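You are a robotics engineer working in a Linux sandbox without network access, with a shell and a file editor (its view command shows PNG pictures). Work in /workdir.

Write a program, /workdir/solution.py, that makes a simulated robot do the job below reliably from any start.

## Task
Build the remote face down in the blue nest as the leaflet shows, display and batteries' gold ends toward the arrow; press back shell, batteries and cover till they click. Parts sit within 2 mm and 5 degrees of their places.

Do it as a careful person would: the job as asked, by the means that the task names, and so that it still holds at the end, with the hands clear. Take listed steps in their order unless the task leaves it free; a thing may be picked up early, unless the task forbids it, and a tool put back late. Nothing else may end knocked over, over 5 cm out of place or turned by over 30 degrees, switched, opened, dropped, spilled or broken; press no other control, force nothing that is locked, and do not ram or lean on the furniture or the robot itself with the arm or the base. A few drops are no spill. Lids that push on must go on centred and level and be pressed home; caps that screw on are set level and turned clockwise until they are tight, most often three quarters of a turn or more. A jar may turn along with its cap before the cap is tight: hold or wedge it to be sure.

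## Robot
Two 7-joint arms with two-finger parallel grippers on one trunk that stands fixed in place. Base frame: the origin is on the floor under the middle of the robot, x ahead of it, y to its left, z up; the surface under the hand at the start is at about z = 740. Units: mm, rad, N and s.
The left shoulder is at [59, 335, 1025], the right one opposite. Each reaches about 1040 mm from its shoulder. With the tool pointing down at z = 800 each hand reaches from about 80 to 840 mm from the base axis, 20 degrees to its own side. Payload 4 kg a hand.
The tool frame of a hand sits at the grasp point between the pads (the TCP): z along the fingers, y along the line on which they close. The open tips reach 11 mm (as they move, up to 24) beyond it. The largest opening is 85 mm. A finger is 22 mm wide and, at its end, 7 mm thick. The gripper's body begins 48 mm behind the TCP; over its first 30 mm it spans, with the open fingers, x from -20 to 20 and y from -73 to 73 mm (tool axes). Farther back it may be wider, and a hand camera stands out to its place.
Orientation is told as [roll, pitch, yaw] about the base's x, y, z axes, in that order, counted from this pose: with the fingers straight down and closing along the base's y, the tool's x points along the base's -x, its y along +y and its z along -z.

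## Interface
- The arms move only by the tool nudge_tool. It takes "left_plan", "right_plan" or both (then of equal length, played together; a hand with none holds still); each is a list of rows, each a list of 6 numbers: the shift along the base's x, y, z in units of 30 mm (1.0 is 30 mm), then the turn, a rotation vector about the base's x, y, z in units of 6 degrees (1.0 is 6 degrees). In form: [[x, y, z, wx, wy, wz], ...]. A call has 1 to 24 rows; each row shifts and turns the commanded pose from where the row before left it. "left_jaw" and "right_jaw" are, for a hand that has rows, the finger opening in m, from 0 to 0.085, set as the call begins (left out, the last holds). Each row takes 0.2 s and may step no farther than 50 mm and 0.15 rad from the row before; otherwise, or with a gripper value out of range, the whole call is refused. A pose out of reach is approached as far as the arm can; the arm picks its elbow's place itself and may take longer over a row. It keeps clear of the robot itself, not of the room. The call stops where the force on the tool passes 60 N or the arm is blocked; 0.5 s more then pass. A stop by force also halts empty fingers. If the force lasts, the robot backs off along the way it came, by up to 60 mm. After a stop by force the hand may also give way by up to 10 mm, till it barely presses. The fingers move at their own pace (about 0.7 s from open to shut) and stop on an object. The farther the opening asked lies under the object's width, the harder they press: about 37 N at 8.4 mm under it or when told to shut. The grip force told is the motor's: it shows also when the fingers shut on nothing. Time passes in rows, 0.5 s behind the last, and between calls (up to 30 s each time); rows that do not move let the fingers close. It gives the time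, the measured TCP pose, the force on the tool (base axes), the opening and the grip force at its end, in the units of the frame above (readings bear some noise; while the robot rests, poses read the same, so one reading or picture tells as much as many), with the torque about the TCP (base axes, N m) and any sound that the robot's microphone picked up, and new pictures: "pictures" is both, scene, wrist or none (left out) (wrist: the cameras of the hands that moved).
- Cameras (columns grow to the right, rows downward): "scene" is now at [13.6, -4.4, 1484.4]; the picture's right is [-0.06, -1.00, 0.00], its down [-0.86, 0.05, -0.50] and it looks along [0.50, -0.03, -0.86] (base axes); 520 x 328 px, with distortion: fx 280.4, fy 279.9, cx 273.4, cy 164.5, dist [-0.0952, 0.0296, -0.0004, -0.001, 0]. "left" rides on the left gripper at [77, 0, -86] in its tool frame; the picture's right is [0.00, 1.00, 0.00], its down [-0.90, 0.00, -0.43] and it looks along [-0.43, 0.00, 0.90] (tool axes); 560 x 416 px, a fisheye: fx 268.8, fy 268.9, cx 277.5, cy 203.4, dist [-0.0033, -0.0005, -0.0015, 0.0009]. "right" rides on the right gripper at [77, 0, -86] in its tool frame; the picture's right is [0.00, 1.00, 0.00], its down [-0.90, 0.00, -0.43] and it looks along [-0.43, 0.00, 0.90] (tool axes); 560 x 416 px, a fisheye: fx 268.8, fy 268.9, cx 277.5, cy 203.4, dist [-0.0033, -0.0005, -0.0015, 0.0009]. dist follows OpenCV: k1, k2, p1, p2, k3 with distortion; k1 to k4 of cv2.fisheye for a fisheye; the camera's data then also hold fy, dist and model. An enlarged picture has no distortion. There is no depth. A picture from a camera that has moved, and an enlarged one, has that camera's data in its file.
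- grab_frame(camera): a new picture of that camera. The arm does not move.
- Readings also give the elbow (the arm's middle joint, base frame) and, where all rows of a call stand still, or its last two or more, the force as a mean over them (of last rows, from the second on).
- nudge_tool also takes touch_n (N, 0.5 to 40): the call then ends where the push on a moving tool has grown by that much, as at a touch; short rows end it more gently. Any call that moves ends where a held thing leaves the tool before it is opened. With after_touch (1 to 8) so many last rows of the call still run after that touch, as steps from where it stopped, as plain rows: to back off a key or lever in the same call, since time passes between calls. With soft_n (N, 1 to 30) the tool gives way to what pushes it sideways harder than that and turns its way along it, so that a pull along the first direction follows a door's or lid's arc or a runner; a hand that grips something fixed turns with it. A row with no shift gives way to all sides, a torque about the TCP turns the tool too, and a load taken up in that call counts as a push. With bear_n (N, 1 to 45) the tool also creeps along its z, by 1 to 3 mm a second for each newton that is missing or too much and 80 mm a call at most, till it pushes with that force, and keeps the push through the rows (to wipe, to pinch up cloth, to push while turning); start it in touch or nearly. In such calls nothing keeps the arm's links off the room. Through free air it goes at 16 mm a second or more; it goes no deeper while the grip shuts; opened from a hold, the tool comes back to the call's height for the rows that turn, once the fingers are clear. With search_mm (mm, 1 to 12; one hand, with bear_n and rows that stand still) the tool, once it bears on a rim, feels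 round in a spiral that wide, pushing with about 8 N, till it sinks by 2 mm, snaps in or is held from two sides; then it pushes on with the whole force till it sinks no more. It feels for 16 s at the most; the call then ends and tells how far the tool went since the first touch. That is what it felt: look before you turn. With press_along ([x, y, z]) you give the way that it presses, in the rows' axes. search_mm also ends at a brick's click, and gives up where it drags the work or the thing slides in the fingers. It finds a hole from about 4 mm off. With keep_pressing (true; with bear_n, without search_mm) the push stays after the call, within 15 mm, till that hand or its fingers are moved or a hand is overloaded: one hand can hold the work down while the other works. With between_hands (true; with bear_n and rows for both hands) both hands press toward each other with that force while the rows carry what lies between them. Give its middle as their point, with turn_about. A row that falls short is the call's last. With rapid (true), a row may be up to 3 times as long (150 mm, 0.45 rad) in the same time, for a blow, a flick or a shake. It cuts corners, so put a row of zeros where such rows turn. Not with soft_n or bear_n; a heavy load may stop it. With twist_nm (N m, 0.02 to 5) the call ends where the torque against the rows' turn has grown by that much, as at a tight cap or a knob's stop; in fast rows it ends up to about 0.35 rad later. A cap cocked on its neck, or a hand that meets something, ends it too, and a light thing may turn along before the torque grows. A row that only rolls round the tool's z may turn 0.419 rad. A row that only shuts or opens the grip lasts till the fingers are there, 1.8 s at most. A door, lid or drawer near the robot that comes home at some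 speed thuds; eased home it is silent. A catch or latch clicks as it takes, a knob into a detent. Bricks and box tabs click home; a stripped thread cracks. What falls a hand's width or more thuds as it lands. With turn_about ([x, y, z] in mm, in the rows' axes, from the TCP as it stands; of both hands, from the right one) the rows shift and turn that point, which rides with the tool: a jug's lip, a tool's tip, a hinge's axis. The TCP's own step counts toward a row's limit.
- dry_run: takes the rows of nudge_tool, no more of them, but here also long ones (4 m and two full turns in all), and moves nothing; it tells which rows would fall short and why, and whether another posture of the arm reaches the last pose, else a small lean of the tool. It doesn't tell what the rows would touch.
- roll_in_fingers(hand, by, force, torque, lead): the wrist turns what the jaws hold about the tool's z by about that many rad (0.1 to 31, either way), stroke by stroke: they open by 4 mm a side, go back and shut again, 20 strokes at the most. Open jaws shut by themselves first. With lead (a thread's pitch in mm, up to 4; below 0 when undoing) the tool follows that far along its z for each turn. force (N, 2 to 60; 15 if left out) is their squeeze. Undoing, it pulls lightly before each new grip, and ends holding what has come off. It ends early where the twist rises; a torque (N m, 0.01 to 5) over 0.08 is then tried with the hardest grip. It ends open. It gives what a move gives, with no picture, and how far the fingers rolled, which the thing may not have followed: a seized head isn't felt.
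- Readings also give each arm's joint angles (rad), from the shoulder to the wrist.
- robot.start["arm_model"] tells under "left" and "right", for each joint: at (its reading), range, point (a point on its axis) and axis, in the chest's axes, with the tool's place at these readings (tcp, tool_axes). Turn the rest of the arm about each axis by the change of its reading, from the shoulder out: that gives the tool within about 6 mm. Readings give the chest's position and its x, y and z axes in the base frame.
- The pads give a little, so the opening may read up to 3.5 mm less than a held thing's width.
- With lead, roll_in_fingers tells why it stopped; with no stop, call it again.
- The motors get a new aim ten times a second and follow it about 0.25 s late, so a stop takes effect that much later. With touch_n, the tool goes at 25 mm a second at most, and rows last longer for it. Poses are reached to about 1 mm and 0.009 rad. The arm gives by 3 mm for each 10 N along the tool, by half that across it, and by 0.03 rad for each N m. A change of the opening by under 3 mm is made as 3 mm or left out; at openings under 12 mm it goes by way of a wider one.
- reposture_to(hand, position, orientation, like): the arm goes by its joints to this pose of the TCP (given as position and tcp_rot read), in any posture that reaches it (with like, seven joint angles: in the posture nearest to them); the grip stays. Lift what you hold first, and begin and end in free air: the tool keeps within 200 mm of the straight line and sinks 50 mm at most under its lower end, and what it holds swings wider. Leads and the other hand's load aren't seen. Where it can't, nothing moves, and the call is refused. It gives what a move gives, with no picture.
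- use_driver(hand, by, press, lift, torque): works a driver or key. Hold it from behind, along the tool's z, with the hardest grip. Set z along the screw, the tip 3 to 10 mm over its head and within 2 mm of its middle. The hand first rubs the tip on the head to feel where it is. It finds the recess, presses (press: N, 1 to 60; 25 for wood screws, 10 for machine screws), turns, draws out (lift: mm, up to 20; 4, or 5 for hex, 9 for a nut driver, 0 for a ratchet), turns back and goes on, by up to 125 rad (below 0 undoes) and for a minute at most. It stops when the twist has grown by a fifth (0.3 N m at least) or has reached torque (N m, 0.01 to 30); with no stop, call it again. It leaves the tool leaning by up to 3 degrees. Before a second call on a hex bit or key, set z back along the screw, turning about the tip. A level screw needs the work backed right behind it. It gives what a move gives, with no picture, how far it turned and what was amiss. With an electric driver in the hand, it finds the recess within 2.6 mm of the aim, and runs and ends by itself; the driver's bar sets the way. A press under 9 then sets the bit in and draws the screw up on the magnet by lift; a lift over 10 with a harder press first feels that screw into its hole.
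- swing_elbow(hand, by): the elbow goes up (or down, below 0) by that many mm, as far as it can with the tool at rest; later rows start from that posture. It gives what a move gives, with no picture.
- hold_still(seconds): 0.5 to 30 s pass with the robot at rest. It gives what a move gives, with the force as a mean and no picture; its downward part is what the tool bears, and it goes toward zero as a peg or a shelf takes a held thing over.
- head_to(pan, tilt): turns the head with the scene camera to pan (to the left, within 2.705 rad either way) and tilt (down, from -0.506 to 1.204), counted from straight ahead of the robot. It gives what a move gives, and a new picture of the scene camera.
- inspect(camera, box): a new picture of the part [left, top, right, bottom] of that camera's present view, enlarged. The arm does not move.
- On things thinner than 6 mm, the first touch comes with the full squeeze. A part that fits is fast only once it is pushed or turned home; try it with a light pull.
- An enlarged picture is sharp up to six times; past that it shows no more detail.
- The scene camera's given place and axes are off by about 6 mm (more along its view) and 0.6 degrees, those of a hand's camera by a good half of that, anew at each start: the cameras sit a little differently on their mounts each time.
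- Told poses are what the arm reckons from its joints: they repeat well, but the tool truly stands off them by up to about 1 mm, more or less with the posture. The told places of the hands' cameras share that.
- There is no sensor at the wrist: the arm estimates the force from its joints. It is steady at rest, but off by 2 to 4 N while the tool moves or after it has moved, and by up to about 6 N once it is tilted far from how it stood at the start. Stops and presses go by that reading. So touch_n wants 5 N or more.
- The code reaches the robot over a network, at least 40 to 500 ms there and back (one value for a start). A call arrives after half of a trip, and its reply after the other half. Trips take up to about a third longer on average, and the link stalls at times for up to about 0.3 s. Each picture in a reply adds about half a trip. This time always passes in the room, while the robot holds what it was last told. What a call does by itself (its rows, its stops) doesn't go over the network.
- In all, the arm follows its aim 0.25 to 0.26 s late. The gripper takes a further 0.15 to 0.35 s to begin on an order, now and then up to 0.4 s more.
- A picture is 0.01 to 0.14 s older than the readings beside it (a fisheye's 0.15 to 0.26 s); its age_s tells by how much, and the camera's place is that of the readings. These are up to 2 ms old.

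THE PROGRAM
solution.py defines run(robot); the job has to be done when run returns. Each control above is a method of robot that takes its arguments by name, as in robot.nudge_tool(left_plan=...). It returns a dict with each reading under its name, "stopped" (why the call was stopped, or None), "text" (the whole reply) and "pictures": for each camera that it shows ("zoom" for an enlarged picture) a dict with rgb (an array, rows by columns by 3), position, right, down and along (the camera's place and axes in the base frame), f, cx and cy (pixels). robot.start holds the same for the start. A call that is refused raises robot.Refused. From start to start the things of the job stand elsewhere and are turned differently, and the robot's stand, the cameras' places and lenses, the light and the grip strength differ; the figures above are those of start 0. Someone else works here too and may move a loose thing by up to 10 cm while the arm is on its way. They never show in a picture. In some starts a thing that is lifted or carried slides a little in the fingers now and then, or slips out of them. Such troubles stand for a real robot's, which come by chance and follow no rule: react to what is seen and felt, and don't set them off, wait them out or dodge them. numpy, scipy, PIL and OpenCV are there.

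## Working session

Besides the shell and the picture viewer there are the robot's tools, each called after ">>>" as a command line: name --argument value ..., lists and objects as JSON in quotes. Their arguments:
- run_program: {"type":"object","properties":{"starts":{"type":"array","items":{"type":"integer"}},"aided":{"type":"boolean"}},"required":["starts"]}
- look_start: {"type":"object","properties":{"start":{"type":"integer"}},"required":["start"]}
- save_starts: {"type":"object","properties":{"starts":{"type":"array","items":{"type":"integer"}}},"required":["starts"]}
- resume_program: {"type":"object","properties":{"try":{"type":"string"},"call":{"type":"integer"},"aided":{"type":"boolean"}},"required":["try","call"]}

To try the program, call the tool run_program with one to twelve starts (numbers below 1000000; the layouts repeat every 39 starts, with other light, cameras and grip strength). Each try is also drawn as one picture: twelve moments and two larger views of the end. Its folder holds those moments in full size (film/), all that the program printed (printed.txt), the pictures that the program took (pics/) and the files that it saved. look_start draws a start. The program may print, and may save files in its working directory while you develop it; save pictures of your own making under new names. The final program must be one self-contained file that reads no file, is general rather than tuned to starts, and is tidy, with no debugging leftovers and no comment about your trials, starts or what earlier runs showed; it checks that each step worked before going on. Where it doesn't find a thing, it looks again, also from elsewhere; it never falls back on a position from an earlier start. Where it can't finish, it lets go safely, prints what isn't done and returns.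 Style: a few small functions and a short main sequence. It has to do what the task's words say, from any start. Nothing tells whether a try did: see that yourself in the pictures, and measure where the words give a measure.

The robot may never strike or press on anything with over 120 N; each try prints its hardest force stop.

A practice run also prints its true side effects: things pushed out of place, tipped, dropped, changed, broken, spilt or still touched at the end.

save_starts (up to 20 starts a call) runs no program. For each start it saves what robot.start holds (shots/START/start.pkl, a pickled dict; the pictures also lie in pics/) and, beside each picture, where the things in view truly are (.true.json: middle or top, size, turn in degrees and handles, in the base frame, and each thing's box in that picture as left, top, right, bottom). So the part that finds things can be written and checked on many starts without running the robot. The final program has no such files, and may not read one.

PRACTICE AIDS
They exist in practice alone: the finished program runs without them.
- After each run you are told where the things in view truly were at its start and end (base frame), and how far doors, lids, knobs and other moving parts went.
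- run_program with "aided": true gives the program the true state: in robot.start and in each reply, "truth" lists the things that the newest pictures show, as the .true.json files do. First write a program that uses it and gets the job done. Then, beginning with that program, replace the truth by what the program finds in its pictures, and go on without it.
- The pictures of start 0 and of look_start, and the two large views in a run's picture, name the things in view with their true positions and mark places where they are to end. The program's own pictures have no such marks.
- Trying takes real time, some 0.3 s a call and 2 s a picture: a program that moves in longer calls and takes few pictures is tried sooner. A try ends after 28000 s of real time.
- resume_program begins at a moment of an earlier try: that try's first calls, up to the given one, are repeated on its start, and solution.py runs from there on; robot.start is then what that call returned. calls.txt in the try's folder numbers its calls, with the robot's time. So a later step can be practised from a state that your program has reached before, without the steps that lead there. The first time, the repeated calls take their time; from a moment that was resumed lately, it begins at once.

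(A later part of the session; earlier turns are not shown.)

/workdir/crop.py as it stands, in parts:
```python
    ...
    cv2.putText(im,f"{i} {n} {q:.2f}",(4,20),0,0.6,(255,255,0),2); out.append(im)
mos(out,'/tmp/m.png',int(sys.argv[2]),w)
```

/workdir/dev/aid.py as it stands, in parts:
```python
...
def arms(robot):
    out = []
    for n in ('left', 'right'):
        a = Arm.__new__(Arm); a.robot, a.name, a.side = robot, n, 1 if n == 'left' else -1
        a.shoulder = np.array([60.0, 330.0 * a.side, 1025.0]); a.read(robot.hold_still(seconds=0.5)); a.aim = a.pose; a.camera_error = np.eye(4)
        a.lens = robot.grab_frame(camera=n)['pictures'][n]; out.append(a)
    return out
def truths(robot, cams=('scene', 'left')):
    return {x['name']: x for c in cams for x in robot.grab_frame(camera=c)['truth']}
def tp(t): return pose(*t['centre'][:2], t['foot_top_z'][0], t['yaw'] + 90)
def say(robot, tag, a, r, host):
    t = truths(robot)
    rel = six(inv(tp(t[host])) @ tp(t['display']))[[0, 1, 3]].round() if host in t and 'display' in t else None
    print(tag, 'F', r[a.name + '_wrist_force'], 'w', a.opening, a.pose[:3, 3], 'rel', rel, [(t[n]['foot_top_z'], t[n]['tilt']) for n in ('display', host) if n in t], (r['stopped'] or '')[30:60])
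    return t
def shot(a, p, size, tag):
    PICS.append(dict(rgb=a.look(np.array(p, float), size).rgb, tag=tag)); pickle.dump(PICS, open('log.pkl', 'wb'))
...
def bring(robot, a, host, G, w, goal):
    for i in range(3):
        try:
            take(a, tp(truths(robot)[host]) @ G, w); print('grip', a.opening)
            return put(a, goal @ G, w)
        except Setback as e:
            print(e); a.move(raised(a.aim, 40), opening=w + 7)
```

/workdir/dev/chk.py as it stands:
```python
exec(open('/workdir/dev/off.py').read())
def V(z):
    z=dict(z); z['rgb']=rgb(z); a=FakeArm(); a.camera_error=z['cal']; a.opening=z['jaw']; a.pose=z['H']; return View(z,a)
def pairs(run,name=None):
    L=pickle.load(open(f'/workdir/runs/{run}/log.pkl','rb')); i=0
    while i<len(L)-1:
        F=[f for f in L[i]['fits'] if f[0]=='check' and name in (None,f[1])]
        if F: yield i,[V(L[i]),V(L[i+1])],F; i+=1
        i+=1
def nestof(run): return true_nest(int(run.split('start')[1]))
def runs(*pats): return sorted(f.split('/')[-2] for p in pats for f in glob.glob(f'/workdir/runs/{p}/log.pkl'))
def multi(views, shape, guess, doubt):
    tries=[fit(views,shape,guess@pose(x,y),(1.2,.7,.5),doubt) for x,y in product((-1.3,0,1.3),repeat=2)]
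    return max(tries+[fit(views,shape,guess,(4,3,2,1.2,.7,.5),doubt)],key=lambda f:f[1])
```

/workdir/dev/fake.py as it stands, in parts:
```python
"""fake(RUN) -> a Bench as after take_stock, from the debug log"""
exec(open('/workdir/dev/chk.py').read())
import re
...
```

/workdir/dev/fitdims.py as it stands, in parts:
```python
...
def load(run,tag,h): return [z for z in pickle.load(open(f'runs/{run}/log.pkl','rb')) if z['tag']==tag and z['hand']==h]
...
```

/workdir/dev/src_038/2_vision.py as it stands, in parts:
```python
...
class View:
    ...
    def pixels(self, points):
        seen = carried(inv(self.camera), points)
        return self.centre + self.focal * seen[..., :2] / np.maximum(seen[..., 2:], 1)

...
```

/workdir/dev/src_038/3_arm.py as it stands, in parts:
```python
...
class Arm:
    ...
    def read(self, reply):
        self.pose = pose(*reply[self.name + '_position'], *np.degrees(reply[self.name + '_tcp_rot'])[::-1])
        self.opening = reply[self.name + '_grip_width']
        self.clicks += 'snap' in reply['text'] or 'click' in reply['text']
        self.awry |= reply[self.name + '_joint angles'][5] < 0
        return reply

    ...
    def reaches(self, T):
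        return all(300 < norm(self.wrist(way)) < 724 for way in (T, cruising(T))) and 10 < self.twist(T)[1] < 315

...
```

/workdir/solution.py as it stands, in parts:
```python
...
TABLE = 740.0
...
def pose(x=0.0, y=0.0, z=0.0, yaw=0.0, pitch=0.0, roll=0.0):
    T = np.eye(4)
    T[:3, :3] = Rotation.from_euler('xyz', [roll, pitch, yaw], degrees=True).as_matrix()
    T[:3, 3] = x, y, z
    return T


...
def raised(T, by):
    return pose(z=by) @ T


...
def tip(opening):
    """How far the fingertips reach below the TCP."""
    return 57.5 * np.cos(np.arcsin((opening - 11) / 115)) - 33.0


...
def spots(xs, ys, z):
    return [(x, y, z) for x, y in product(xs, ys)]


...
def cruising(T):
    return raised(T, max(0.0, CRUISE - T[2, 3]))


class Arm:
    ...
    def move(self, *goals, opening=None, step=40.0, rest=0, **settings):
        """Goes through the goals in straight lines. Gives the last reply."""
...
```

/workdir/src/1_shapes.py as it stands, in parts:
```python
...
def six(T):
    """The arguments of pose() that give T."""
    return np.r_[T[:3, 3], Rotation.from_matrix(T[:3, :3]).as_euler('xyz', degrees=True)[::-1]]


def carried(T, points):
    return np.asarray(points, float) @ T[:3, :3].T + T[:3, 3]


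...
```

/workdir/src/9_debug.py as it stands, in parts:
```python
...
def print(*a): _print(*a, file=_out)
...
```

```bash
cd /workdir; python3 - <<'E'
exec(open('/workdir/dev/chk.py').read())
out=[]
for s in (0,7,16,32,8,14,23):
    L=pickle.load(open(f'runs/042_start{s}/log.pkl','rb')); S=pickle.load(open(f'runs/042_start{s}/state.pkl','rb'))
    D=S['parts'][1][1]; H=S['parts'][0 if s in (0,7,16,32) else 4][1]
    print(s,six(D),six(inv(H)@D))
    v=V(L[-1]); P=D[:3,3]; c=v.pixels(P); r=48*v.focal/carried(inv(v.camera),P)[2]; w=400;k=w/2/r
    M=np.float32([[k,0,w/2-k*c[0]],[0,k,w/2-k*c[1]]])
    im=cv2.warpAffine(np.clip((v.rgb/np.percentile(v.rgb,99.5))**.8*245,0,255).astype(np.uint8),M,(w,w),flags=cv2.INTER_CUBIC)
    cv2.putText(im,str(s),(4,24),0,0.8,(255,255,0),2); out.append(im)
mos(out,'/tmp/m.png',4,400)
E
```

```text
0 [403.18 -51.06 740.77 147.96   0.58  -0.8 ] [-36.79 -16.06   0.77 147.96   0.58  -0.8 ]
7 [287.28  49.61 740.15  94.8   -0.85   0.12] [-32.34  14.61   0.15  94.8   -0.85   0.12]
16 [404.08  22.58 740.08  49.81  -0.51   0.35] [-21.05  22.58   0.08  49.81  -0.51   0.35]
32 [469.18   7.31 740.24  -0.59   1.31   0.28] [28.65  7.31  0.24 -0.59  1.31  0.28]
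8 [ 356.98   30.63  740.56 -179.97   -1.35   -0.77] [ -33.1    30.63    0.56 -179.97   -1.35   -0.77]
14 [384.88 177.04 739.33 150.31   0.32   0.34] [-35.34   2.04  -0.67 150.31   0.32   0.34]
23 [380.71 108.32 740.21 -75.82  -0.69  -0.14] [-44.48   3.32   0.21 -75.82  -0.69  -0.14]
```

View /tmp/m.png

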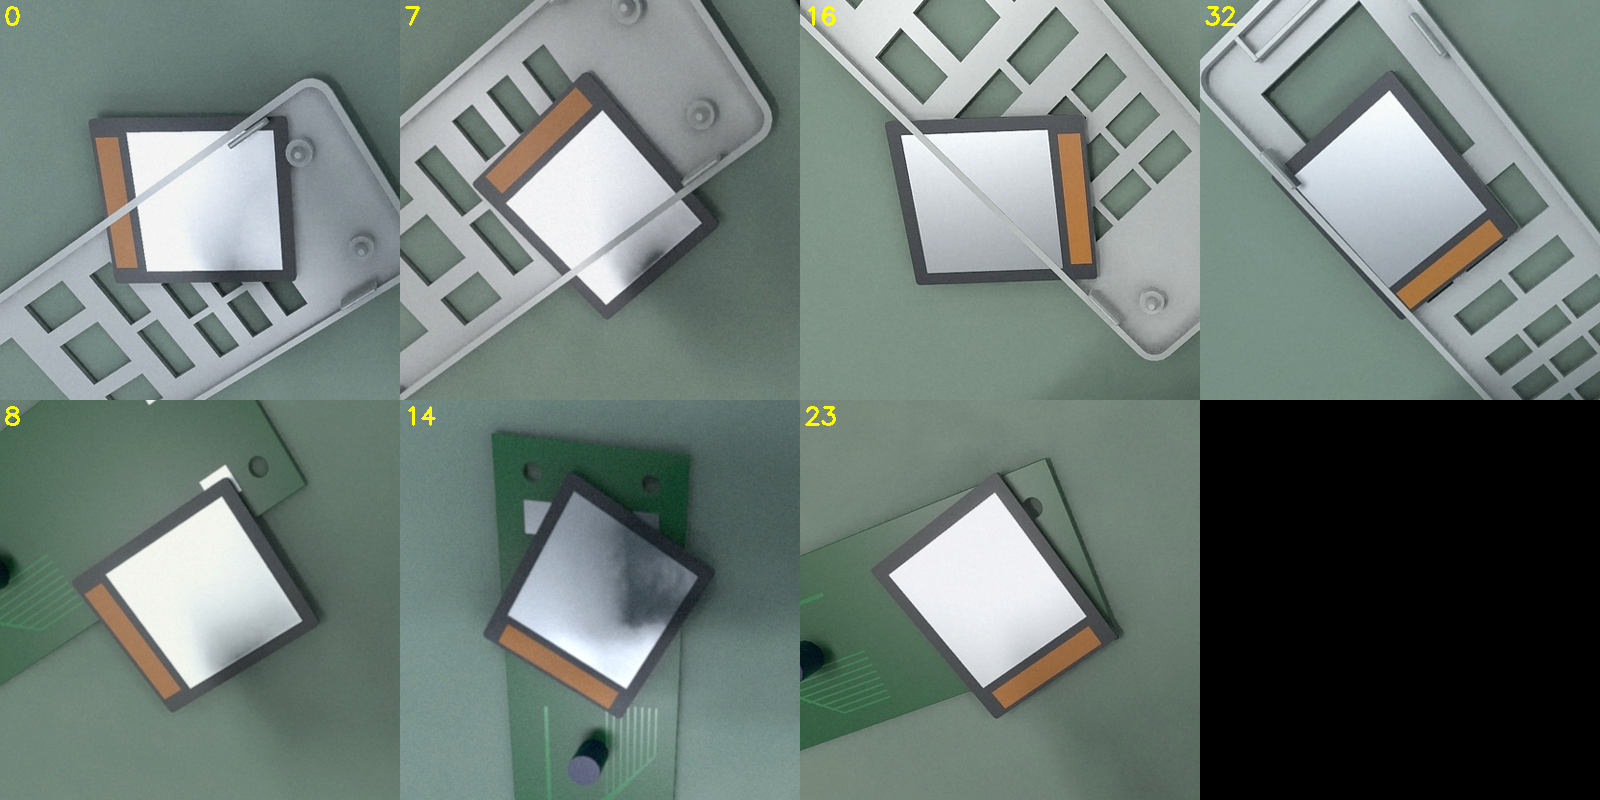

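```bash
cd /workdir && for s in 8 7 16 23; do tail -n 2 runs/042_start$s/calls.txt | cut -c1-150; done
cat > dev/mkexp.sh <<'E'
#!/bin/sh
# mkexp.sh FILE : solution.py = source + aid harness + experiment
cd /workdir; cat src/[1-5]_*.py dev/aid.py $1 > solution.py
E
chmod +x dev/mkexp.sh
cat > dev/e_vise.py <<'E'
def run(robot):
    L, R = arms(robot)
    robot.head_to(pan=0, tilt=1.1)
    t = truths(robot)
    host = min(('front shell', 'circuit board'), key=lambda n: norm(np.subtract(t[n]['centre'], t['display']['centre'])) if n in t else 999)
    H, D = tp(t[host]), tp(t['display'])
    rel = inv(H) @ D
    c = carried(rel, spots((-22, 22), (-19, 19), 0)); s = np.sign(rel[1, 3])
    far = c[(s * c[:, 1]).argmax()]; half = 25.3 if host == 'front shell' else 21.45
    w = abs(far[1]) + half
    x = far[0] if abs(np.sin(2 * np.radians(six(rel)[3]))) > 0.3 else rel[0, 3]
    G = pose(*six(H)[:2], TABLE, six(H)[3]) @ pose(x, far[1] - s * w / 2, tip(w))
    print(host, six(rel), w)
    L.move(cruising(L.aim), cruising(G), raised(G, 20), opening=min(85, w + 7), rest=2)
    L.move(raised(G, -1), step=2, touch_n=7)
    r = L.move(opening=w - 25, rest=8); say(robot, 'shut', L, r, host)
    for i in range(6):
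        r = L.read(robot.hold_still(seconds=30)); say(robot, f'hold {r["left_finger_force"]}', L, r, host)
    r = L.move(opening=min(85, w + 7), rest=4); r = L.move(raised(L.aim, 60)); say(robot, 'end', L, r, host)
E
dev/mkexp.sh dev/e_vise.py
```

```text
95 230.1 s inspect
96 233.8 s nudge_tool
71 182.9 s inspect
72 186.7 s nudge_tool
70 179.6 s inspect
71 185.1 s nudge_tool
111 249.0 s inspect
112 252.4 s nudge_tool
```

>>> resume_program --try "042_start8" --call 96 --aided true

```text
start 8: the program crashed; ended at 235 s after 1 calls; force stops 0; side effects: none; picture: runs/043_start8/film.png
truly, at the start (base frame, mm): front shell middle [625.0, 195.0, 756.0], turned -90.0 degrees; rubber keypad middle [412.0, 161.0, 743.0], turned -94.0 degrees; display middle [675.0, 276.0, 757.0], turned -90.0 degrees; circuit board middle [642.0, 306.0, 755.0], turned 90.0 degrees; infrared window middle [624.0, -214.0, 749.0], turned -104.0 degrees; back shell middle [568.0, -58.0, 753.0], turned 79.0 degrees; small battery middle [577.0, -156.0, 757.0], turned -90.0 degrees; small battery middle [577.0, -231.0, 757.0], turned -90.0 degrees; battery cover middle [787.0, -265.0, 743.0], turned 73.0 degrees; leaflet middle [879.0, 190.0, 873.0], turned -100.0 degrees
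truly, at the end (base frame, mm): front shell middle [625.0, 60.0, 756.0], turned -90.0 degrees; rubber keypad middle [412.0, 161.0, 743.0], turned -94.0 degrees; display middle [357.0, 30.0, 742.0], turned 90.0 degrees; circuit board middle [391.0, 0.0, 746.0], turned -90.0 degrees; infrared window middle [624.0, -214.0, 749.0], turned -104.0 degrees; back shell middle [568.0, -58.0, 753.0], turned 79.0 degrees; small battery middle [577.0, -156.0, 757.0], turned -90.0 degrees; small battery middle [577.0, -231.0, 757.0], turned -90.0 degrees; battery cover middle [787.0, -265.0, 743.0], turned 73.0 degrees
Traceback (most recent call last):
  File "solution.py", line 1369, in run
    L, R = arms(robot)
           ~~~~^^^^^^^
  File "solution.py", line 1342, in arms
    a.shoulder = np.array([60.0, 330.0 * a.side, 1025.0]); a.read(robot.hold_still(seconds=0.5)); a.aim = a.pose; a.camera_error = np.eye(4)
                                                           ~~~~~~^^^^^^^^^^^^^^^^^^^^^^^^^^^^^^^
  File "solution.py", line 564, in read
    self.clicks += 'snap' in reply['text'] or 'click' in reply['text']
    ^^^^^^^^^^^
AttributeError: 'Arm' object has no attribute 'clicks'
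```

>>> resume_program --try "042_start7" --call 72 --aided true

```text
start 7: the program crashed; ended at 188 s after 1 calls; force stops 0; side effects: none; picture: runs/044_start7/film.png
truly, at the start (base frame, mm): front shell middle [657.0, 246.0, 756.0], turned 174.0 degrees; rubber keypad middle [639.0, -13.0, 747.0], turned -95.0 degrees; display middle [675.0, 275.0, 754.0], turned -90.0 degrees; circuit board middle [688.0, 465.0, 746.0], turned 60.0 degrees; infrared window middle [691.0, -240.0, 749.0], turned -60.0 degrees; back shell middle [410.0, -185.0, 749.0], turned 173.0 degrees; small battery middle [577.0, -156.0, 757.0], turned -90.0 degrees; small battery middle [577.0, -231.0, 757.0], turned -90.0 degrees; battery cover middle [460.0, 72.0, 743.0], turned 9.0 degrees; leaflet middle [884.0, -68.0, 873.0], turned -103.0 degrees
truly, at the end (base frame, mm): front shell middle [318.0, 33.0, 744.0], turned -90.0 degrees; rubber keypad middle [639.0, -13.0, 747.0], turned -95.0 degrees; display middle [288.0, 49.0, 742.0], turned 5.0 degrees; circuit board middle [688.0, 465.0, 746.0], turned 60.0 degrees; infrared window middle [691.0, -240.0, 749.0], turned -60.0 degrees; back shell middle [410.0, -185.0, 749.0], turned 173.0 degrees; small battery middle [577.0, -156.0, 757.0], turned -90.0 degrees; small battery middle [577.0, -231.0, 757.0], turned -90.0 degrees; battery cover middle [460.0, 72.0, 743.0], turned 9.0 degrees
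Traceback (most recent call last):
  File "solution.py", line 1369, in run
    L, R = arms(robot)
           ~~~~^^^^^^^
  File "solution.py", line 1342, in arms
    a.shoulder = np.array([60.0, 330.0 * a.side, 1025.0]); a.read(robot.hold_still(seconds=0.5)); a.aim = a.pose; a.camera_error = np.eye(4)
                                                           ~~~~~~^^^^^^^^^^^^^^^^^^^^^^^^^^^^^^^
  File "solution.py", line 564, in read
    self.clicks += 'snap' in reply['text'] or 'click' in reply['text']
    ^^^^^^^^^^^
AttributeError: 'Arm' object has no attribute 'clicks'
```

```bash
cd /workdir && sed -i 's/a = Arm.__new__(Arm); /a = Arm.__new__(Arm); a.clicks, a.awry = 0, False; /' dev/aid.py && dev/mkexp.sh dev/e_vise.py
```

```text
(no output)
```

>>> resume_program --try "042_start8" --call 96 --aided true

```text
start 8: the program ran to its end; ended at 443 s after 34 calls; force stops 0; side effects: none; picture: runs/045_start8/film.png
truly, at the start (base frame, mm): front shell middle [625.0, 195.0, 756.0], turned -90.0 degrees; rubber keypad middle [412.0, 161.0, 743.0], turned -94.0 degrees; display middle [675.0, 276.0, 757.0], turned -90.0 degrees; circuit board middle [642.0, 306.0, 755.0], turned 90.0 degrees; infrared window middle [624.0, -214.0, 749.0], turned -104.0 degrees; back shell middle [568.0, -58.0, 753.0], turned 79.0 degrees; small battery middle [577.0, -156.0, 757.0], turned -90.0 degrees; small battery middle [577.0, -231.0, 757.0], turned -90.0 degrees; battery cover middle [787.0, -265.0, 743.0], turned 73.0 degrees; leaflet middle [879.0, 190.0, 873.0], turned -100.0 degrees
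truly, at the end (base frame, mm): front shell middle [625.0, 60.0, 756.0], turned -90.0 degrees; rubber keypad middle [412.0, 161.0, 743.0], turned -94.0 degrees; display middle [359.0, 14.0, 742.0], turned 90.0 degrees; circuit board middle [392.0, -11.0, 747.0], turned -90.0 degrees; infrared window middle [624.0, -214.0, 749.0], turned -104.0 degrees; back shell middle [568.0, -58.0, 753.0], turned 79.0 degrees; small battery middle [577.0, -156.0, 757.0], turned -90.0 degrees; small battery middle [577.0, -231.0, 757.0], turned -90.0 degrees; battery cover middle [787.0, -265.0, 743.0], turned 73.0 degrees
circuit board [-34.  30.   0. 180.   0.   0.] 70.45
shut F [0.2, 1.7, 10.2] w 48.5 [358.8  13.6 761.6] rel [-33.  29. 180.] [([740.0, 745.0], 0), ([740.0, 753.0], 1)] 
hold 3.2 F [0.4, -0.6, 9.8] w 46.8 [359.   11.8 761.9] rel [-33.  28. 180.] [([740.0, 745.0], 0), ([740.0, 753.0], 1)] 
hold 3.1 F [0.2, -1.2, 9.4] w 46.8 [359.   11.4 761.8] rel [-33.  27. 180.] [([740.0, 745.0], 1), ([740.0, 753.0], 1)] 
hold 3.8 F [0.3, -1.2, 9.2] w 46.8 [359.   11.3 761.7] rel [-33.  27. 180.] [([740.0, 745.0], 1), ([740.0, 753.0], 1)] 
hold 3.0 F [0.3, -1.4, 9.3] w 46.8 [359.   11.4 761.7] rel [-33.  26. 180.] [([740.0, 745.0], 1), ([740.0, 753.0], 1)] 
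hold 2.4 F [0.3, -1.1, 9.1] w 46.8 [359.   11.4 761.6] rel [-33.  26. 180.] [([740.0, 745.0], 1), ([740.0, 753.0], 1)] 
hold 2.5 F [0.4, -1.4, 9.1] w 46.8 [359.   11.5 761.6] rel [-33.  25. 180.] [([740.0, 745.0], 1), ([740.0, 753.0], 1)] 
end F [-0.1, 0.2, -0.4] w 78.0 [356.8  13.7 815.9] rel [-33.  25. 180.] [([740.0, 745.0], 0), ([740.0, 753.0], 0)]
```

>>> resume_program --try "042_start16" --call 71 --aided true

```text
start 16: the program ran to its end; ended at 397 s after 34 calls; force stops 0; side effects: none; picture: runs/046_start16/film.png
truly, at the start (base frame, mm): front shell middle [671.0, 294.0, 756.0], turned -139.0 degrees; rubber keypad middle [601.0, 88.0, 755.0], turned 164.0 degrees; display middle [675.0, 325.0, 754.0], turned -90.0 degrees; circuit board middle [523.0, 400.0, 750.0], turned -19.0 degrees; infrared window middle [622.0, -153.0, 749.0], turned -98.0 degrees; back shell middle [625.0, -25.0, 753.0], turned -90.0 degrees; small battery middle [577.0, -106.0, 757.0], turned -90.0 degrees; small battery middle [577.0, -181.0, 757.0], turned -90.0 degrees; battery cover middle [439.0, -244.0, 743.0], turned -109.0 degrees; leaflet middle [874.0, 153.0, 873.0], turned -84.0 degrees
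truly, at the end (base frame, mm): front shell middle [426.0, 0.0, 744.0], turned -91.0 degrees; rubber keypad middle [601.0, 88.0, 755.0], turned 164.0 degrees; display middle [406.0, 23.0, 742.0], turned -37.0 degrees; circuit board middle [523.0, 400.0, 750.0], turned -19.0 degrees; infrared window middle [622.0, -153.0, 749.0], turned -98.0 degrees; back shell middle [625.0, -25.0, 753.0], turned -90.0 degrees; small battery middle [577.0, -106.0, 757.0], turned -90.0 degrees; small battery middle [577.0, -181.0, 757.0], turned -90.0 degrees; battery cover middle [439.0, -244.0, 743.0], turned -109.0 degrees
front shell [-21.  23.   0.  50.   0.   0.] 77.36594233266176
shut F [0.2, 2.1, 3.9] w 78.1 [403.9  13.5 754. ] rel [-21.  24.  51.] [([740.0, 745.0], 0), ([740.0, 749.0], 0)] 
hold 24.9 F [0.1, 2.0, 4.0] w 77.6 [403.9  13.4 754.1] rel [-20.  23.  52.] [([740.0, 745.0], 0), ([740.0, 749.0], 0)] 
hold 24.9 F [0.3, 1.9, 4.1] w 77.6 [403.9  13.2 754.2] rel [-20.  23.  52.] [([740.0, 745.0], 0), ([740.0, 749.0], 0)] 
hold 24.3 F [0.4, 1.6, 4.3] w 77.6 [403.9  13.1 754.2] rel [-20.  23.  53.] [([740.0, 745.0], 0), ([740.0, 749.0], 0)] 
hold 24.6 F [0.4, 1.7, 4.3] w 77.6 [403.9  13.  754.3] rel [-20.  23.  54.] [([740.0, 745.0], 0), ([740.0, 749.0], 0)] 
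hold 24.8 F [0.4, 1.7, 4.4] w 77.6 [403.9  13.  754.3] rel [-20.  23.  54.] [([740.0, 744.0], 0), ([740.0, 749.0], 0)] 
hold 24.6 F [0.3, 1.3, 4.3] w 77.1 [403.9  13.  754.3] rel [-20.  23.  54.] [([740.0, 745.0], 0), ([740.0, 749.0], 0)] 
end F [0.8, 0.8, 0.9] w 85.1 [403.4  13.3 813. ] rel [-20.  23.  54.] [([740.0, 745.0], 0), ([740.0, 749.0], 1)]
```

```bash
cd /workdir && ls dev; cat runs/032*/solution.py 2>/dev/null | tail -28; ls runs/032*
```

```text
aid.py
arm0.py
cal.pkl
chk.py
e_vise.py
ed.py
elb.py
exp_full.py
exp_ir.py
exp_lift.py
exp_pull.py
exp_survey.py
fake.py
fitdims.py
geo.py
lib0.py
mkexp.sh
mv.py
off.py
overl.py
src_038
src_ctx4
src_ctx5
sum.sh
task_with_pull.py
    PICS.append(dict(rgb=a.look(np.array(p, float), size).rgb, tag=tag)); pickle.dump(PICS, open('log.pkl', 'wb'))
def take(a, H, w, sq=8):
    a.move(cruising(a.aim), cruising(H), raised(H, 15), opening=w + 7, rest=2)
    a.move(raised(H, -0.5), step=3, touch_n=7); a.move(opening=w - sq, rest=5)
def put(a, H, w):
    a.move(raised(a.aim, 10), step=4); a.move(cruising(a.aim), cruising(H), raised(H, 18), rest=2)
    a.move(raised(H, -3), step=2, touch_n=6); a.move(opening=w + 6, rest=4); a.move(raised(a.aim, 50), step=10)
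def bring(robot, a, host, G, w, goal):
    for i in range(3):
        try:
            take(a, tp(truths(robot)[host]) @ G, w); print('grip', a.opening)
            return put(a, goal @ G, w)
        except Setback as e:
            print(e); a.move(raised(a.aim, 40), opening=w + 7)
def run(robot):
    L, R = arms(robot); host = 'circuit board'
    G = pose(4.56, 0, 5 + tip(8), 180)
    bring(robot, L, host, G, 8, pose(505, 80, 741, 90))
    t = say(robot, 'placed', L, L.move(rest=2), host)
    D = np.array(t['display']['centre']); H = pose(D[0] - 48, D[1], 740 + tip(0))
    L.move(raised(H, 30), opening=0, rest=3); shot(L, D, 120, 'before')
    say(robot, 'touch', L, L.move(raised(H, 8), raised(H, -6), step=2, touch_n=6), host)
    say(robot, 'meet', L, L.move(pose(30, 0, 0.3) @ L.aim, step=3, touch_n=8), host)
    for i in range(12):
        try: r = L.move(pose(2.5) @ L.aim, step=1, rest=2)
        except Setback as e: print(e); break
        say(robot, 'push', L, r, host)
    L.move(raised(pose(-10) @ L.aim, 40), rest=3); shot(L, D, 120, 'after'); say(robot, 'end', L, L.move(rest=2), host)
calls.txt
film
film.png
log.pkl
pics
printed.txt
solution.py
```

```bash
cd /workdir
cat > dev/e_gap.py <<'E'
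import time
def run(robot):
    L, R = arms(robot)
    robot.head_to(pan=0, tilt=1.1)
    t = truths(robot)
    host = min(('front shell', 'circuit board'), key=lambda n: norm(np.subtract(t[n]['centre'], t['display']['centre'])) if n in t else 999)
    b1 = max([x for x in robot.grab_frame(camera='scene')['truth'] if x['name'] == 'small battery'], key=lambda x: x['centre'][1])['centre']
    N = pose(b1[0] + 48, b1[1] + 215.7, TABLE)
    rel = inv(tp(t[host])) @ tp(t['display']); s = np.sign(rel[1, 3]); half = 25.3 if host == 'front shell' else 21.45
    goal = N @ pose(-94 - half - 13, SIDE * 74.4, 0.7, -90 * s) @ pose(-rel[0, 3])
    G, w = (pose(30, 0, tip(50.6) + 0.3), 50.6) if half > 25 else (pose(4.56, 0, 5 + tip(8)), 8)
    if not L.reaches(goal @ G) or not L.reaches(tp(t[host]) @ G): G = G @ pose(yaw=180)
    bring(robot, L, host, G, w, goal)
    t = say(robot, 'placed', L, L.move(rest=2), host)
    D = tp(t['display']); c = carried(D, spots((-22, 22), (-19, 19), 0)); c = c[c[:, 0].argmin()]
    H = pose(c[0] - 8.7, D[1, 3], TABLE + tip(0), 90)
    L.move(raised(H, 30), opening=0, rest=3); shot(L, D[:3, 3], 140, 'before')
    L.move(raised(H, 12), step=6, rest=2); L.move(raised(H, 12), rest=2)
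    say(robot, 'touch', L, L.move(raised(H, -6), step=2, touch_n=6), host)
    say(robot, 'meet', L, L.move(pose(30, 0, 0.3) @ L.aim, step=3, touch_n=12), host)
    for i in range(ROUNDS):
        t0 = time.time()
        r = L.read(robot.nudge_tool(left_plan=[[0] * 6] * 20, bear_n=45, press_along=[1, 0, -0.4], keep_pressing=True)); say(robot, 'bear', L, r, host)
        for k in range(2):
            r = L.read(robot.hold_still(seconds=30))
        say(robot, f'hold {time.time() - t0:.0f}', L, r, host)
        if i % 2 == 0: shot(L, D[:3, 3], 140, 'pushing')
    L.aim = L.pose
    L.move(pose(-3) @ L.aim, raised(pose(-3) @ L.aim, 40), step=3, rest=3, touch_n=40); shot(L, D[:3, 3], 140, 'after'); say(robot, 'end', L, L.move(rest=2), host)
SIDE, ROUNDS = 1, 5
E
dev/mkexp.sh dev/e_gap.py
```

```text
(no output)
```

>>> resume_program --try "042_start16" --call 71 --aided true

```text
start 16: the program ran to its end; ended at 578 s after 76 calls; force stops 1, the hardest at 61 N; side effects: none; picture: runs/047_start16/film.png
truly, at the start (base frame, mm): front shell middle [671.0, 294.0, 756.0], turned -139.0 degrees; rubber keypad middle [601.0, 88.0, 755.0], turned 164.0 degrees; display middle [675.0, 325.0, 754.0], turned -90.0 degrees; circuit board middle [523.0, 400.0, 750.0], turned -19.0 degrees; infrared window middle [622.0, -153.0, 749.0], turned -98.0 degrees; back shell middle [625.0, -25.0, 753.0], turned -90.0 degrees; small battery middle [577.0, -106.0, 757.0], turned -90.0 degrees; small battery middle [577.0, -181.0, 757.0], turned -90.0 degrees; battery cover middle [439.0, -244.0, 743.0], turned -109.0 degrees; leaflet middle [874.0, 153.0, 873.0], turned -84.0 degrees
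truly, at the end (base frame, mm): front shell middle [504.0, 164.0, 744.0], turned 180.0 degrees; rubber keypad middle [601.0, 88.0, 755.0], turned 164.0 degrees; display middle [528.0, 184.0, 742.0], turned -129.0 degrees; circuit board middle [523.0, 400.0, 750.0], turned -19.0 degrees; infrared window middle [622.0, -153.0, 749.0], turned -98.0 degrees; back shell middle [625.0, -25.0, 753.0], turned -90.0 degrees; small battery middle [577.0, -106.0, 757.0], turned -90.0 degrees; small battery middle [577.0, -181.0, 757.0], turned -90.0 degrees; battery cover middle [439.0, -244.0, 743.0], turned -109.0 degrees; leaflet middle [874.0, 153.0, 873.0], turned -84.0 degrees
grip 50.4
placed F [0.4, 1.4, -0.1] w 56.8 [492.  132.7 811.3] rel [-21.  24.  50.] [([740.0, 745.0], 0), ([740.0, 749.0], 1)] 
touch F [0.3, 0.8, 1.9] w 0.0 [477.2 183.1 766. ] rel [-21.  24.  50.] [([740.0, 745.0], 1), ([740.0, 749.0], 1)] the force on the tool changed 
meet F [0.4, 2.1, 5.1] w 0.0 [495.1 182.9 768.8] rel [-20.  24.  50.] [([740.0, 745.0], 1), ([740.0, 749.0], 1)]  the force on the tool changed
bear F [-25.3, 5.1, 46.9] w 0.0 [528.  181.4 767.7] rel [-21.  24.  51.] [([740.0, 744.0], 0), ([740.0, 748.0], 0)] 
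hold 210 F [-24.8, 3.3, 51.4] w 0.0 [532.1 181.4 767.6] rel [-20.  24.  51.] [([740.0, 744.0], 0), ([740.0, 748.0], 0)] 
bear F [0.7, 1.6, 3.8] w 0.0 [535.7 182.1 768.3] rel [-20.  25.  51.] [([740.0, 744.0], 0), ([740.0, 749.0], 0)]  the force on the tool passed 
hold 124 F [0.3, 1.6, 3.9] w 0.0 [535.3 182.  768.3] rel [-20.  25.  51.] [([740.0, 744.0], 0), ([740.0, 749.0], 0)] 
bear F [-23.3, 0.9, 44.0] w 0.0 [585.  179.  764.1] rel [-20.  24.  51.] [([740.0, 745.0], 0), ([740.0, 749.0], 1)] 
hold 54 F [-21.7, 0.6, 47.9] w 0.0 [587.1 179.  763.9] rel [-20.  24.  51.] [([740.0, 745.0], 0), ([740.0, 749.0], 1)] 
bear F [1.5, 1.0, 1.4] w 0.0 [590.4 180.  764.3] rel [-20.  24.  51.] [([740.0, 745.0], 0), ([740.0, 749.0], 1)]  the arm was blocked (hand on 
hold 63 F [0.9, 1.7, 2.7] w 0.0 [590.3 179.8 764.2] rel [-20.  24.  51.] [([740.0, 745.0], 0), ([740.0, 749.0], 1)] 
bear F [-1.9, -0.3, 1.9] w 0.0 [614.7 177.5 764. ] rel [-20.  24.  51.] [([740.0, 745.0], 0), ([740.0, 749.0], 1)]  the arm was blocked (hand on 
hold 77 F [-2.6, 0.2, 2.9] w 0.0 [614.6 177.6 764. ] rel [-20.  24.  51.] [([740.0, 745.0], 0), ([740.0, 749.0], 1)] 
end F [0.8, 0.0, 0.5] w 0.0 [612.1 177.9 803.1] rel [-20.  24.  51.] [([740.0, 745.0], 0), ([740.0, 749.0], 1)]
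```

```bash
cd /workdir; python3 - <<'E'
exec(open('/workdir/dev/chk.py').read())
L=pickle.load(open('runs/047_start16/log.pkl','rb'))
out=[np.clip((z['rgb']/np.percentile(z['rgb'],99.5))**.5*245,0,255).astype(np.uint8) for z in L[:2]]
mos(out,'/tmp/m.png',2,700)
E
```

```text
(no output)
```

View /tmp/m.png

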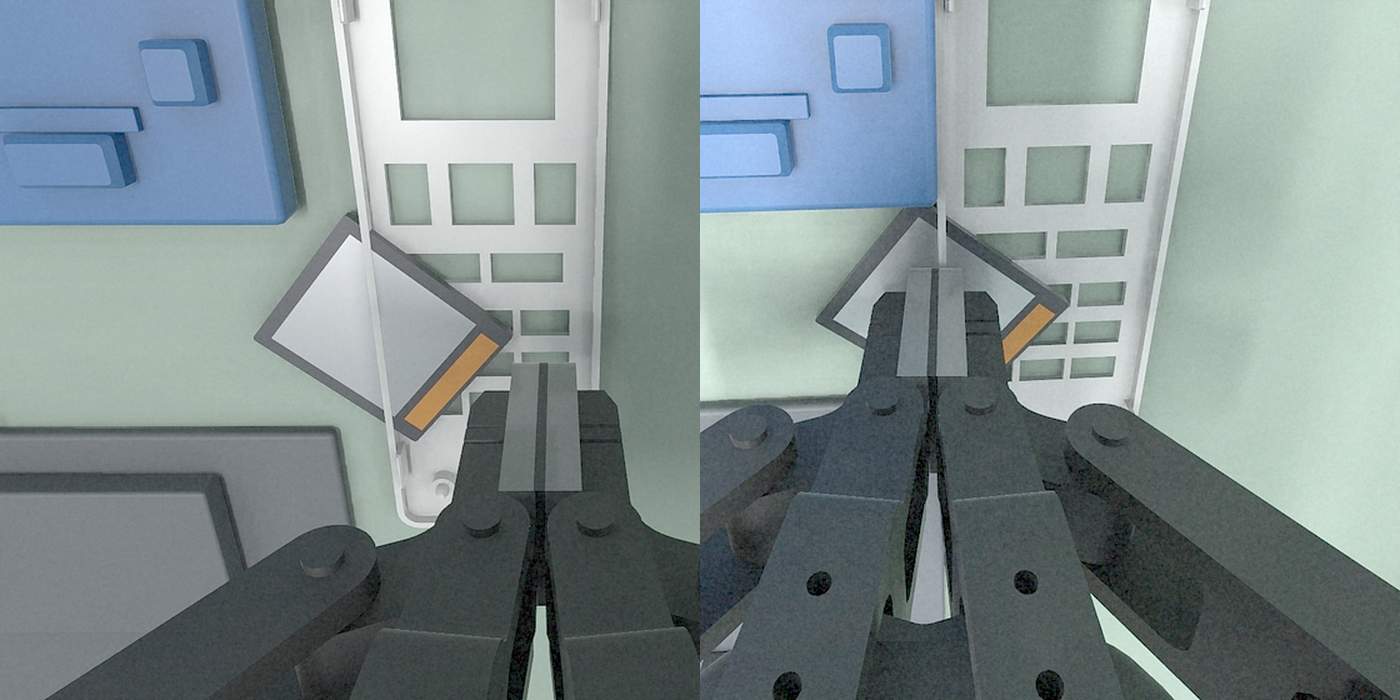

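```bash
cd /workdir && sed -n '68,105p' runs/047_start16/calls.txt | tr '\n' ';'; cat > dev/e_step.py <<'E'
def run(robot):
    L, R = arms(robot); host = 'front shell'
    L.move(raised(L.aim, 25), step=10)
    for name, n, along, turn, lean in (('narrow', (0, -1), 8, 0, 0), ('flat', (0, -1), 8, 90, 0), ('narrow lean', (0, -1), 8, 0, 20), ('narrow short', (-1, 0), -6, 0, 0)):
        t = truths(robot); D = tp(t['display']); D[2, 3] = TABLE
        out = np.array([*n, 0.0]); tang = np.array([-abs(n[1]), abs(n[0]), 0.0])
        E = carried(D, out * [22, 19, 0] + tang * along); d = -D[:3, :3] @ out
        yaw = np.degrees(np.arctan2(d[1], d[0]))
        F = pose(*E, yaw)
        H = F @ pose(-2) @ pose(pitch=-lean if lean < 0 else lean) @ pose(-(7.5 if turn else 11), 0, tip(0), turn)
        if not L.reaches(H): H = H @ pose(yaw=180)
        print(name, six(H).round(1))
        L.move(raised(L.aim, 15), raised(H, 25), raised(H, 10), opening=0, step=20, rest=2); L.move(raised(H, 10), rest=2)
        r = L.move(raised(H, -6), step=2, touch_n=6); z0 = L.pose[2, 3]; p0 = L.pose[:3, 3].copy()
        aim = raised(L.pose, -4.5)
        for i in range(24):
            goal = pose(*d * 2 * i) @ aim
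            rows = L.rows([goal], 2) + [[0] * 6] * 2
            r = L.read(robot.nudge_tool(left_plan=rows)); L.aim = goal
            f = np.array(r['left_wrist_force'])
            print(f'  {2*i} s {(L.pose[:3,3]-p0) @ d:.1f} z {L.pose[2,3]:.1f} F {-f @ d:.0f} side {f @ np.cross([0,0,1],d):.0f} {f[2]:.0f}', end=' |')
            if r['stopped'] or -f @ d > 42 or L.pose[2, 3] > z0 + 1.5: break
        print()
        if -f @ d > 42:
            for k in range(2):
                r = L.read(robot.hold_still(seconds=15)); say(robot, 'hold', L, r, host)
        if r['stopped']: L.aim = L.pose
        back = pose(*-d * 3) @ L.pose
        robot.nudge_tool(left_plan=L.rows([back, raised(back, 20)], 4)); L.aim = raised(back, 20); say(robot, 'end', L, L.move(rest=2), host)
E
dev/mkexp.sh dev/e_step.py
```

```text
68 177.2 s inspect;69 179.4 s nudge_tool;70 179.6 s inspect;71 185.1 s nudge_tool;72 186.3 s hold_still;73 186.5 s grab_frame;74 187.8 s hold_still;75 188.0 s grab_frame;76 189.5 s head_to;77 189.8 s grab_frame;78 190.1 s grab_frame;79 190.4 s grab_frame;80 190.7 s grab_frame;81 191.0 s grab_frame;82 195.2 s nudge_tool;83 197.1 s nudge_tool;84 199.4 s nudge_tool;85 200.7 s nudge_tool;86 206.2 s nudge_tool;87 210.5 s nudge_tool;88 213.7 s nudge_tool;89 215.6 s nudge_tool;90 217.3 s nudge_tool;91 218.4 s nudge_tool;92 218.6 s grab_frame;93 218.9 s grab_frame;94 224.5 s nudge_tool;95 226.0 s nudge_tool;96 226.2 s inspect;97 228.0 s nudge_tool;98 229.3 s nudge_tool;99 231.8 s nudge_tool;100 232.0 s grab_frame;101 232.3 s grab_frame;102 235.0 s nudge_tool;103 235.2 s grab_frame;104 235.5 s grab_frame;105 240.3 s nudge_tool;
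```

>>> resume_program --try "047_start16" --call 102 --aided true

```text
start 16: the program ran to its end; ended at 506 s after 141 calls; force stops 0; side effects: none; picture: runs/048_start16/film.png
truly, at the start (base frame, mm): front shell middle [671.0, 294.0, 756.0], turned -139.0 degrees; rubber keypad middle [601.0, 88.0, 755.0], turned 164.0 degrees; display middle [675.0, 325.0, 754.0], turned -90.0 degrees; circuit board middle [523.0, 400.0, 750.0], turned -19.0 degrees; infrared window middle [622.0, -153.0, 749.0], turned -98.0 degrees; back shell middle [625.0, -25.0, 753.0], turned -90.0 degrees; small battery middle [577.0, -106.0, 757.0], turned -90.0 degrees; small battery middle [577.0, -181.0, 757.0], turned -90.0 degrees; battery cover middle [439.0, -244.0, 743.0], turned -109.0 degrees; leaflet middle [874.0, 153.0, 873.0], turned -84.0 degrees
truly, at the end (base frame, mm): front shell middle [504.0, 163.0, 744.0], turned -180.0 degrees; rubber keypad middle [601.0, 88.0, 755.0], turned 164.0 degrees; display middle [530.0, 184.0, 742.0], turned -124.0 degrees; circuit board middle [523.0, 400.0, 750.0], turned -19.0 degrees; infrared window middle [622.0, -153.0, 749.0], turned -98.0 degrees; back shell middle [625.0, -25.0, 753.0], turned -90.0 degrees; small battery middle [577.0, -106.0, 757.0], turned -90.0 degrees; small battery middle [577.0, -181.0, 757.0], turned -90.0 degrees; battery cover middle [439.0, -244.0, 743.0], turned -109.0 degrees; leaflet middle [874.0, 153.0, 873.0], turned -84.0 degrees
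766.1 F 20 side 1 11 |  26 s 7.3 z 766.1 F 22 side 1 11 |  28 s 8.2 z 766.5 F 25 side -0 13 |  30 s 28.5 z 768.4 F 2 side 0 12 |
end F [-0.4, 1.1, 0.2] w 0.0 [519.2 190.9 787.8] rel [-21.  23.  52.] [([740.0, 745.0], 0), ([740.0, 749.0], 1)] 
narrow lean [504.7 174.4 766.5  53.   20.   -0. ]
  0 s 0.1 z 767.9 F -1 side 3 8 |  2 s 0.2 z 767.9 F 2 side 2 8 |  4 s 1.7 z 768.1 F 3 side 1 7 |  6 s 2.2 z 768.1 F 5 side 2 7 |  8 s 3.0 z 768.0 F 7 side 2 10 |  10 s 3.4 z 767.9 F 8 side 2 10 |  12 s 3.6 z 767.9 F 11 side 1 8 |  14 s 3.7 z 768.0 F 13 side 1 8 |  16 s 3.8 z 768.0 F 16 side 0 8 |  18 s 4.0 z 767.9 F 18 side 1 8 |  20 s 4.1 z 767.9 F 20 side 0 8 |  22 s 4.2 z 767.9 F 22 side 0 8 |  24 s 4.3 z 767.9 F 24 side -0 9 |  26 s 4.3 z 768.1 F 26 side -0 9 |  28 s 4.4 z 768.1 F 29 side 1 10 |  30 s 4.5 z 768.1 F 31 side 1 10 |  32 s 4.7 z 768.1 F 33 side 0 10 |  34 s 4.7 z 768.1 F 35 side 1 12 |  36 s 4.9 z 768.1 F 38 side 0 12 |  38 s 5.3 z 767.9 F 40 side 0 12 |  40 s 5.4 z 767.9 F 42 side 1 12 |
hold F [-25.7, -33.7, 12.3] w 0.0 [508.8 178.2 768. ] rel [-21.  23.  52.] [([740.0, 745.0], 0), ([740.0, 749.0], 1)] 
hold F [-25.8, -33.7, 12.4] w 0.0 [508.8 178.2 768. ] rel [-21.  23.  52.] [([740.0, 745.0], 0), ([740.0, 749.0], 1)] 
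end F [-0.8, 0.1, -0.9] w 0.0 [506.9 176.  788.1] rel [-20.  23.  52.] [([740.0, 745.0], 0), ([740.0, 749.0], 1)] 
narrow short [495.4 204.3 764.2 143.    0.    0. ]
  0 s 0.1 z 765.9 F 2 side 1 9 |  2 s 0.8 z 765.8 F 4 side 1 9 |  4 s 2.0 z 765.8 F 6 side -0 13 |  6 s 3.6 z 765.8 F 7 side 1 12 |  8 s 4.1 z 765.6 F 8 side 0 11 |  10 s 4.3 z 765.6 F 11 side -1 12 |  12 s 4.7 z 765.6 F 13 side -1 13 |  14 s 5.0 z 765.8 F 17 side -2 14 |  16 s 5.4 z 765.8 F 19 side -2 15 |  18 s 5.8 z 765.7 F 22 side -3 16 |  20 s 6.0 z 765.7 F 24 side -3 17 |  22 s 6.2 z 765.8 F 27 side -4 18 |  24 s 6.4 z 765.8 F 30 side -3 19 |  26 s 6.5 z 765.8 F 34 side -4 23 |  28 s 6.8 z 766.1 F 36 side -4 24 |  30 s 7.0 z 766.2 F 37 side -3 24 |  32 s 7.2 z 766.2 F 39 side -1 24 |  34 s 7.4 z 766.2 F 40 side 0 24 |  36 s 7.4 z 766.2 F 42 side 2 24 |  38 s 7.7 z 766.2 F 42 side 3 23 |  40 s 7.8 z 766.2 F 43 side 4 23 |
hold F [-31.6, 28.3, 22.9] w 0.0 [501.3 197.5 766.2] rel [-20.  25.  54.] [([740.0, 744.0], 0), ([740.0, 749.0], 1)] 
hold F [-31.4, 27.0, 23.0] w 0.0 [502.  196.7 766.1] rel [-21.  26.  56.] [([740.0, 744.0], 0), ([740.0, 749.0], 1)] 
end F [0.1, 0.4, -0.4] w 0.0 [499.6 198.8 786. ] rel [-21.  26.  56.] [([740.0, 745.0], 0), ([740.0, 749.0], 1)]
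```

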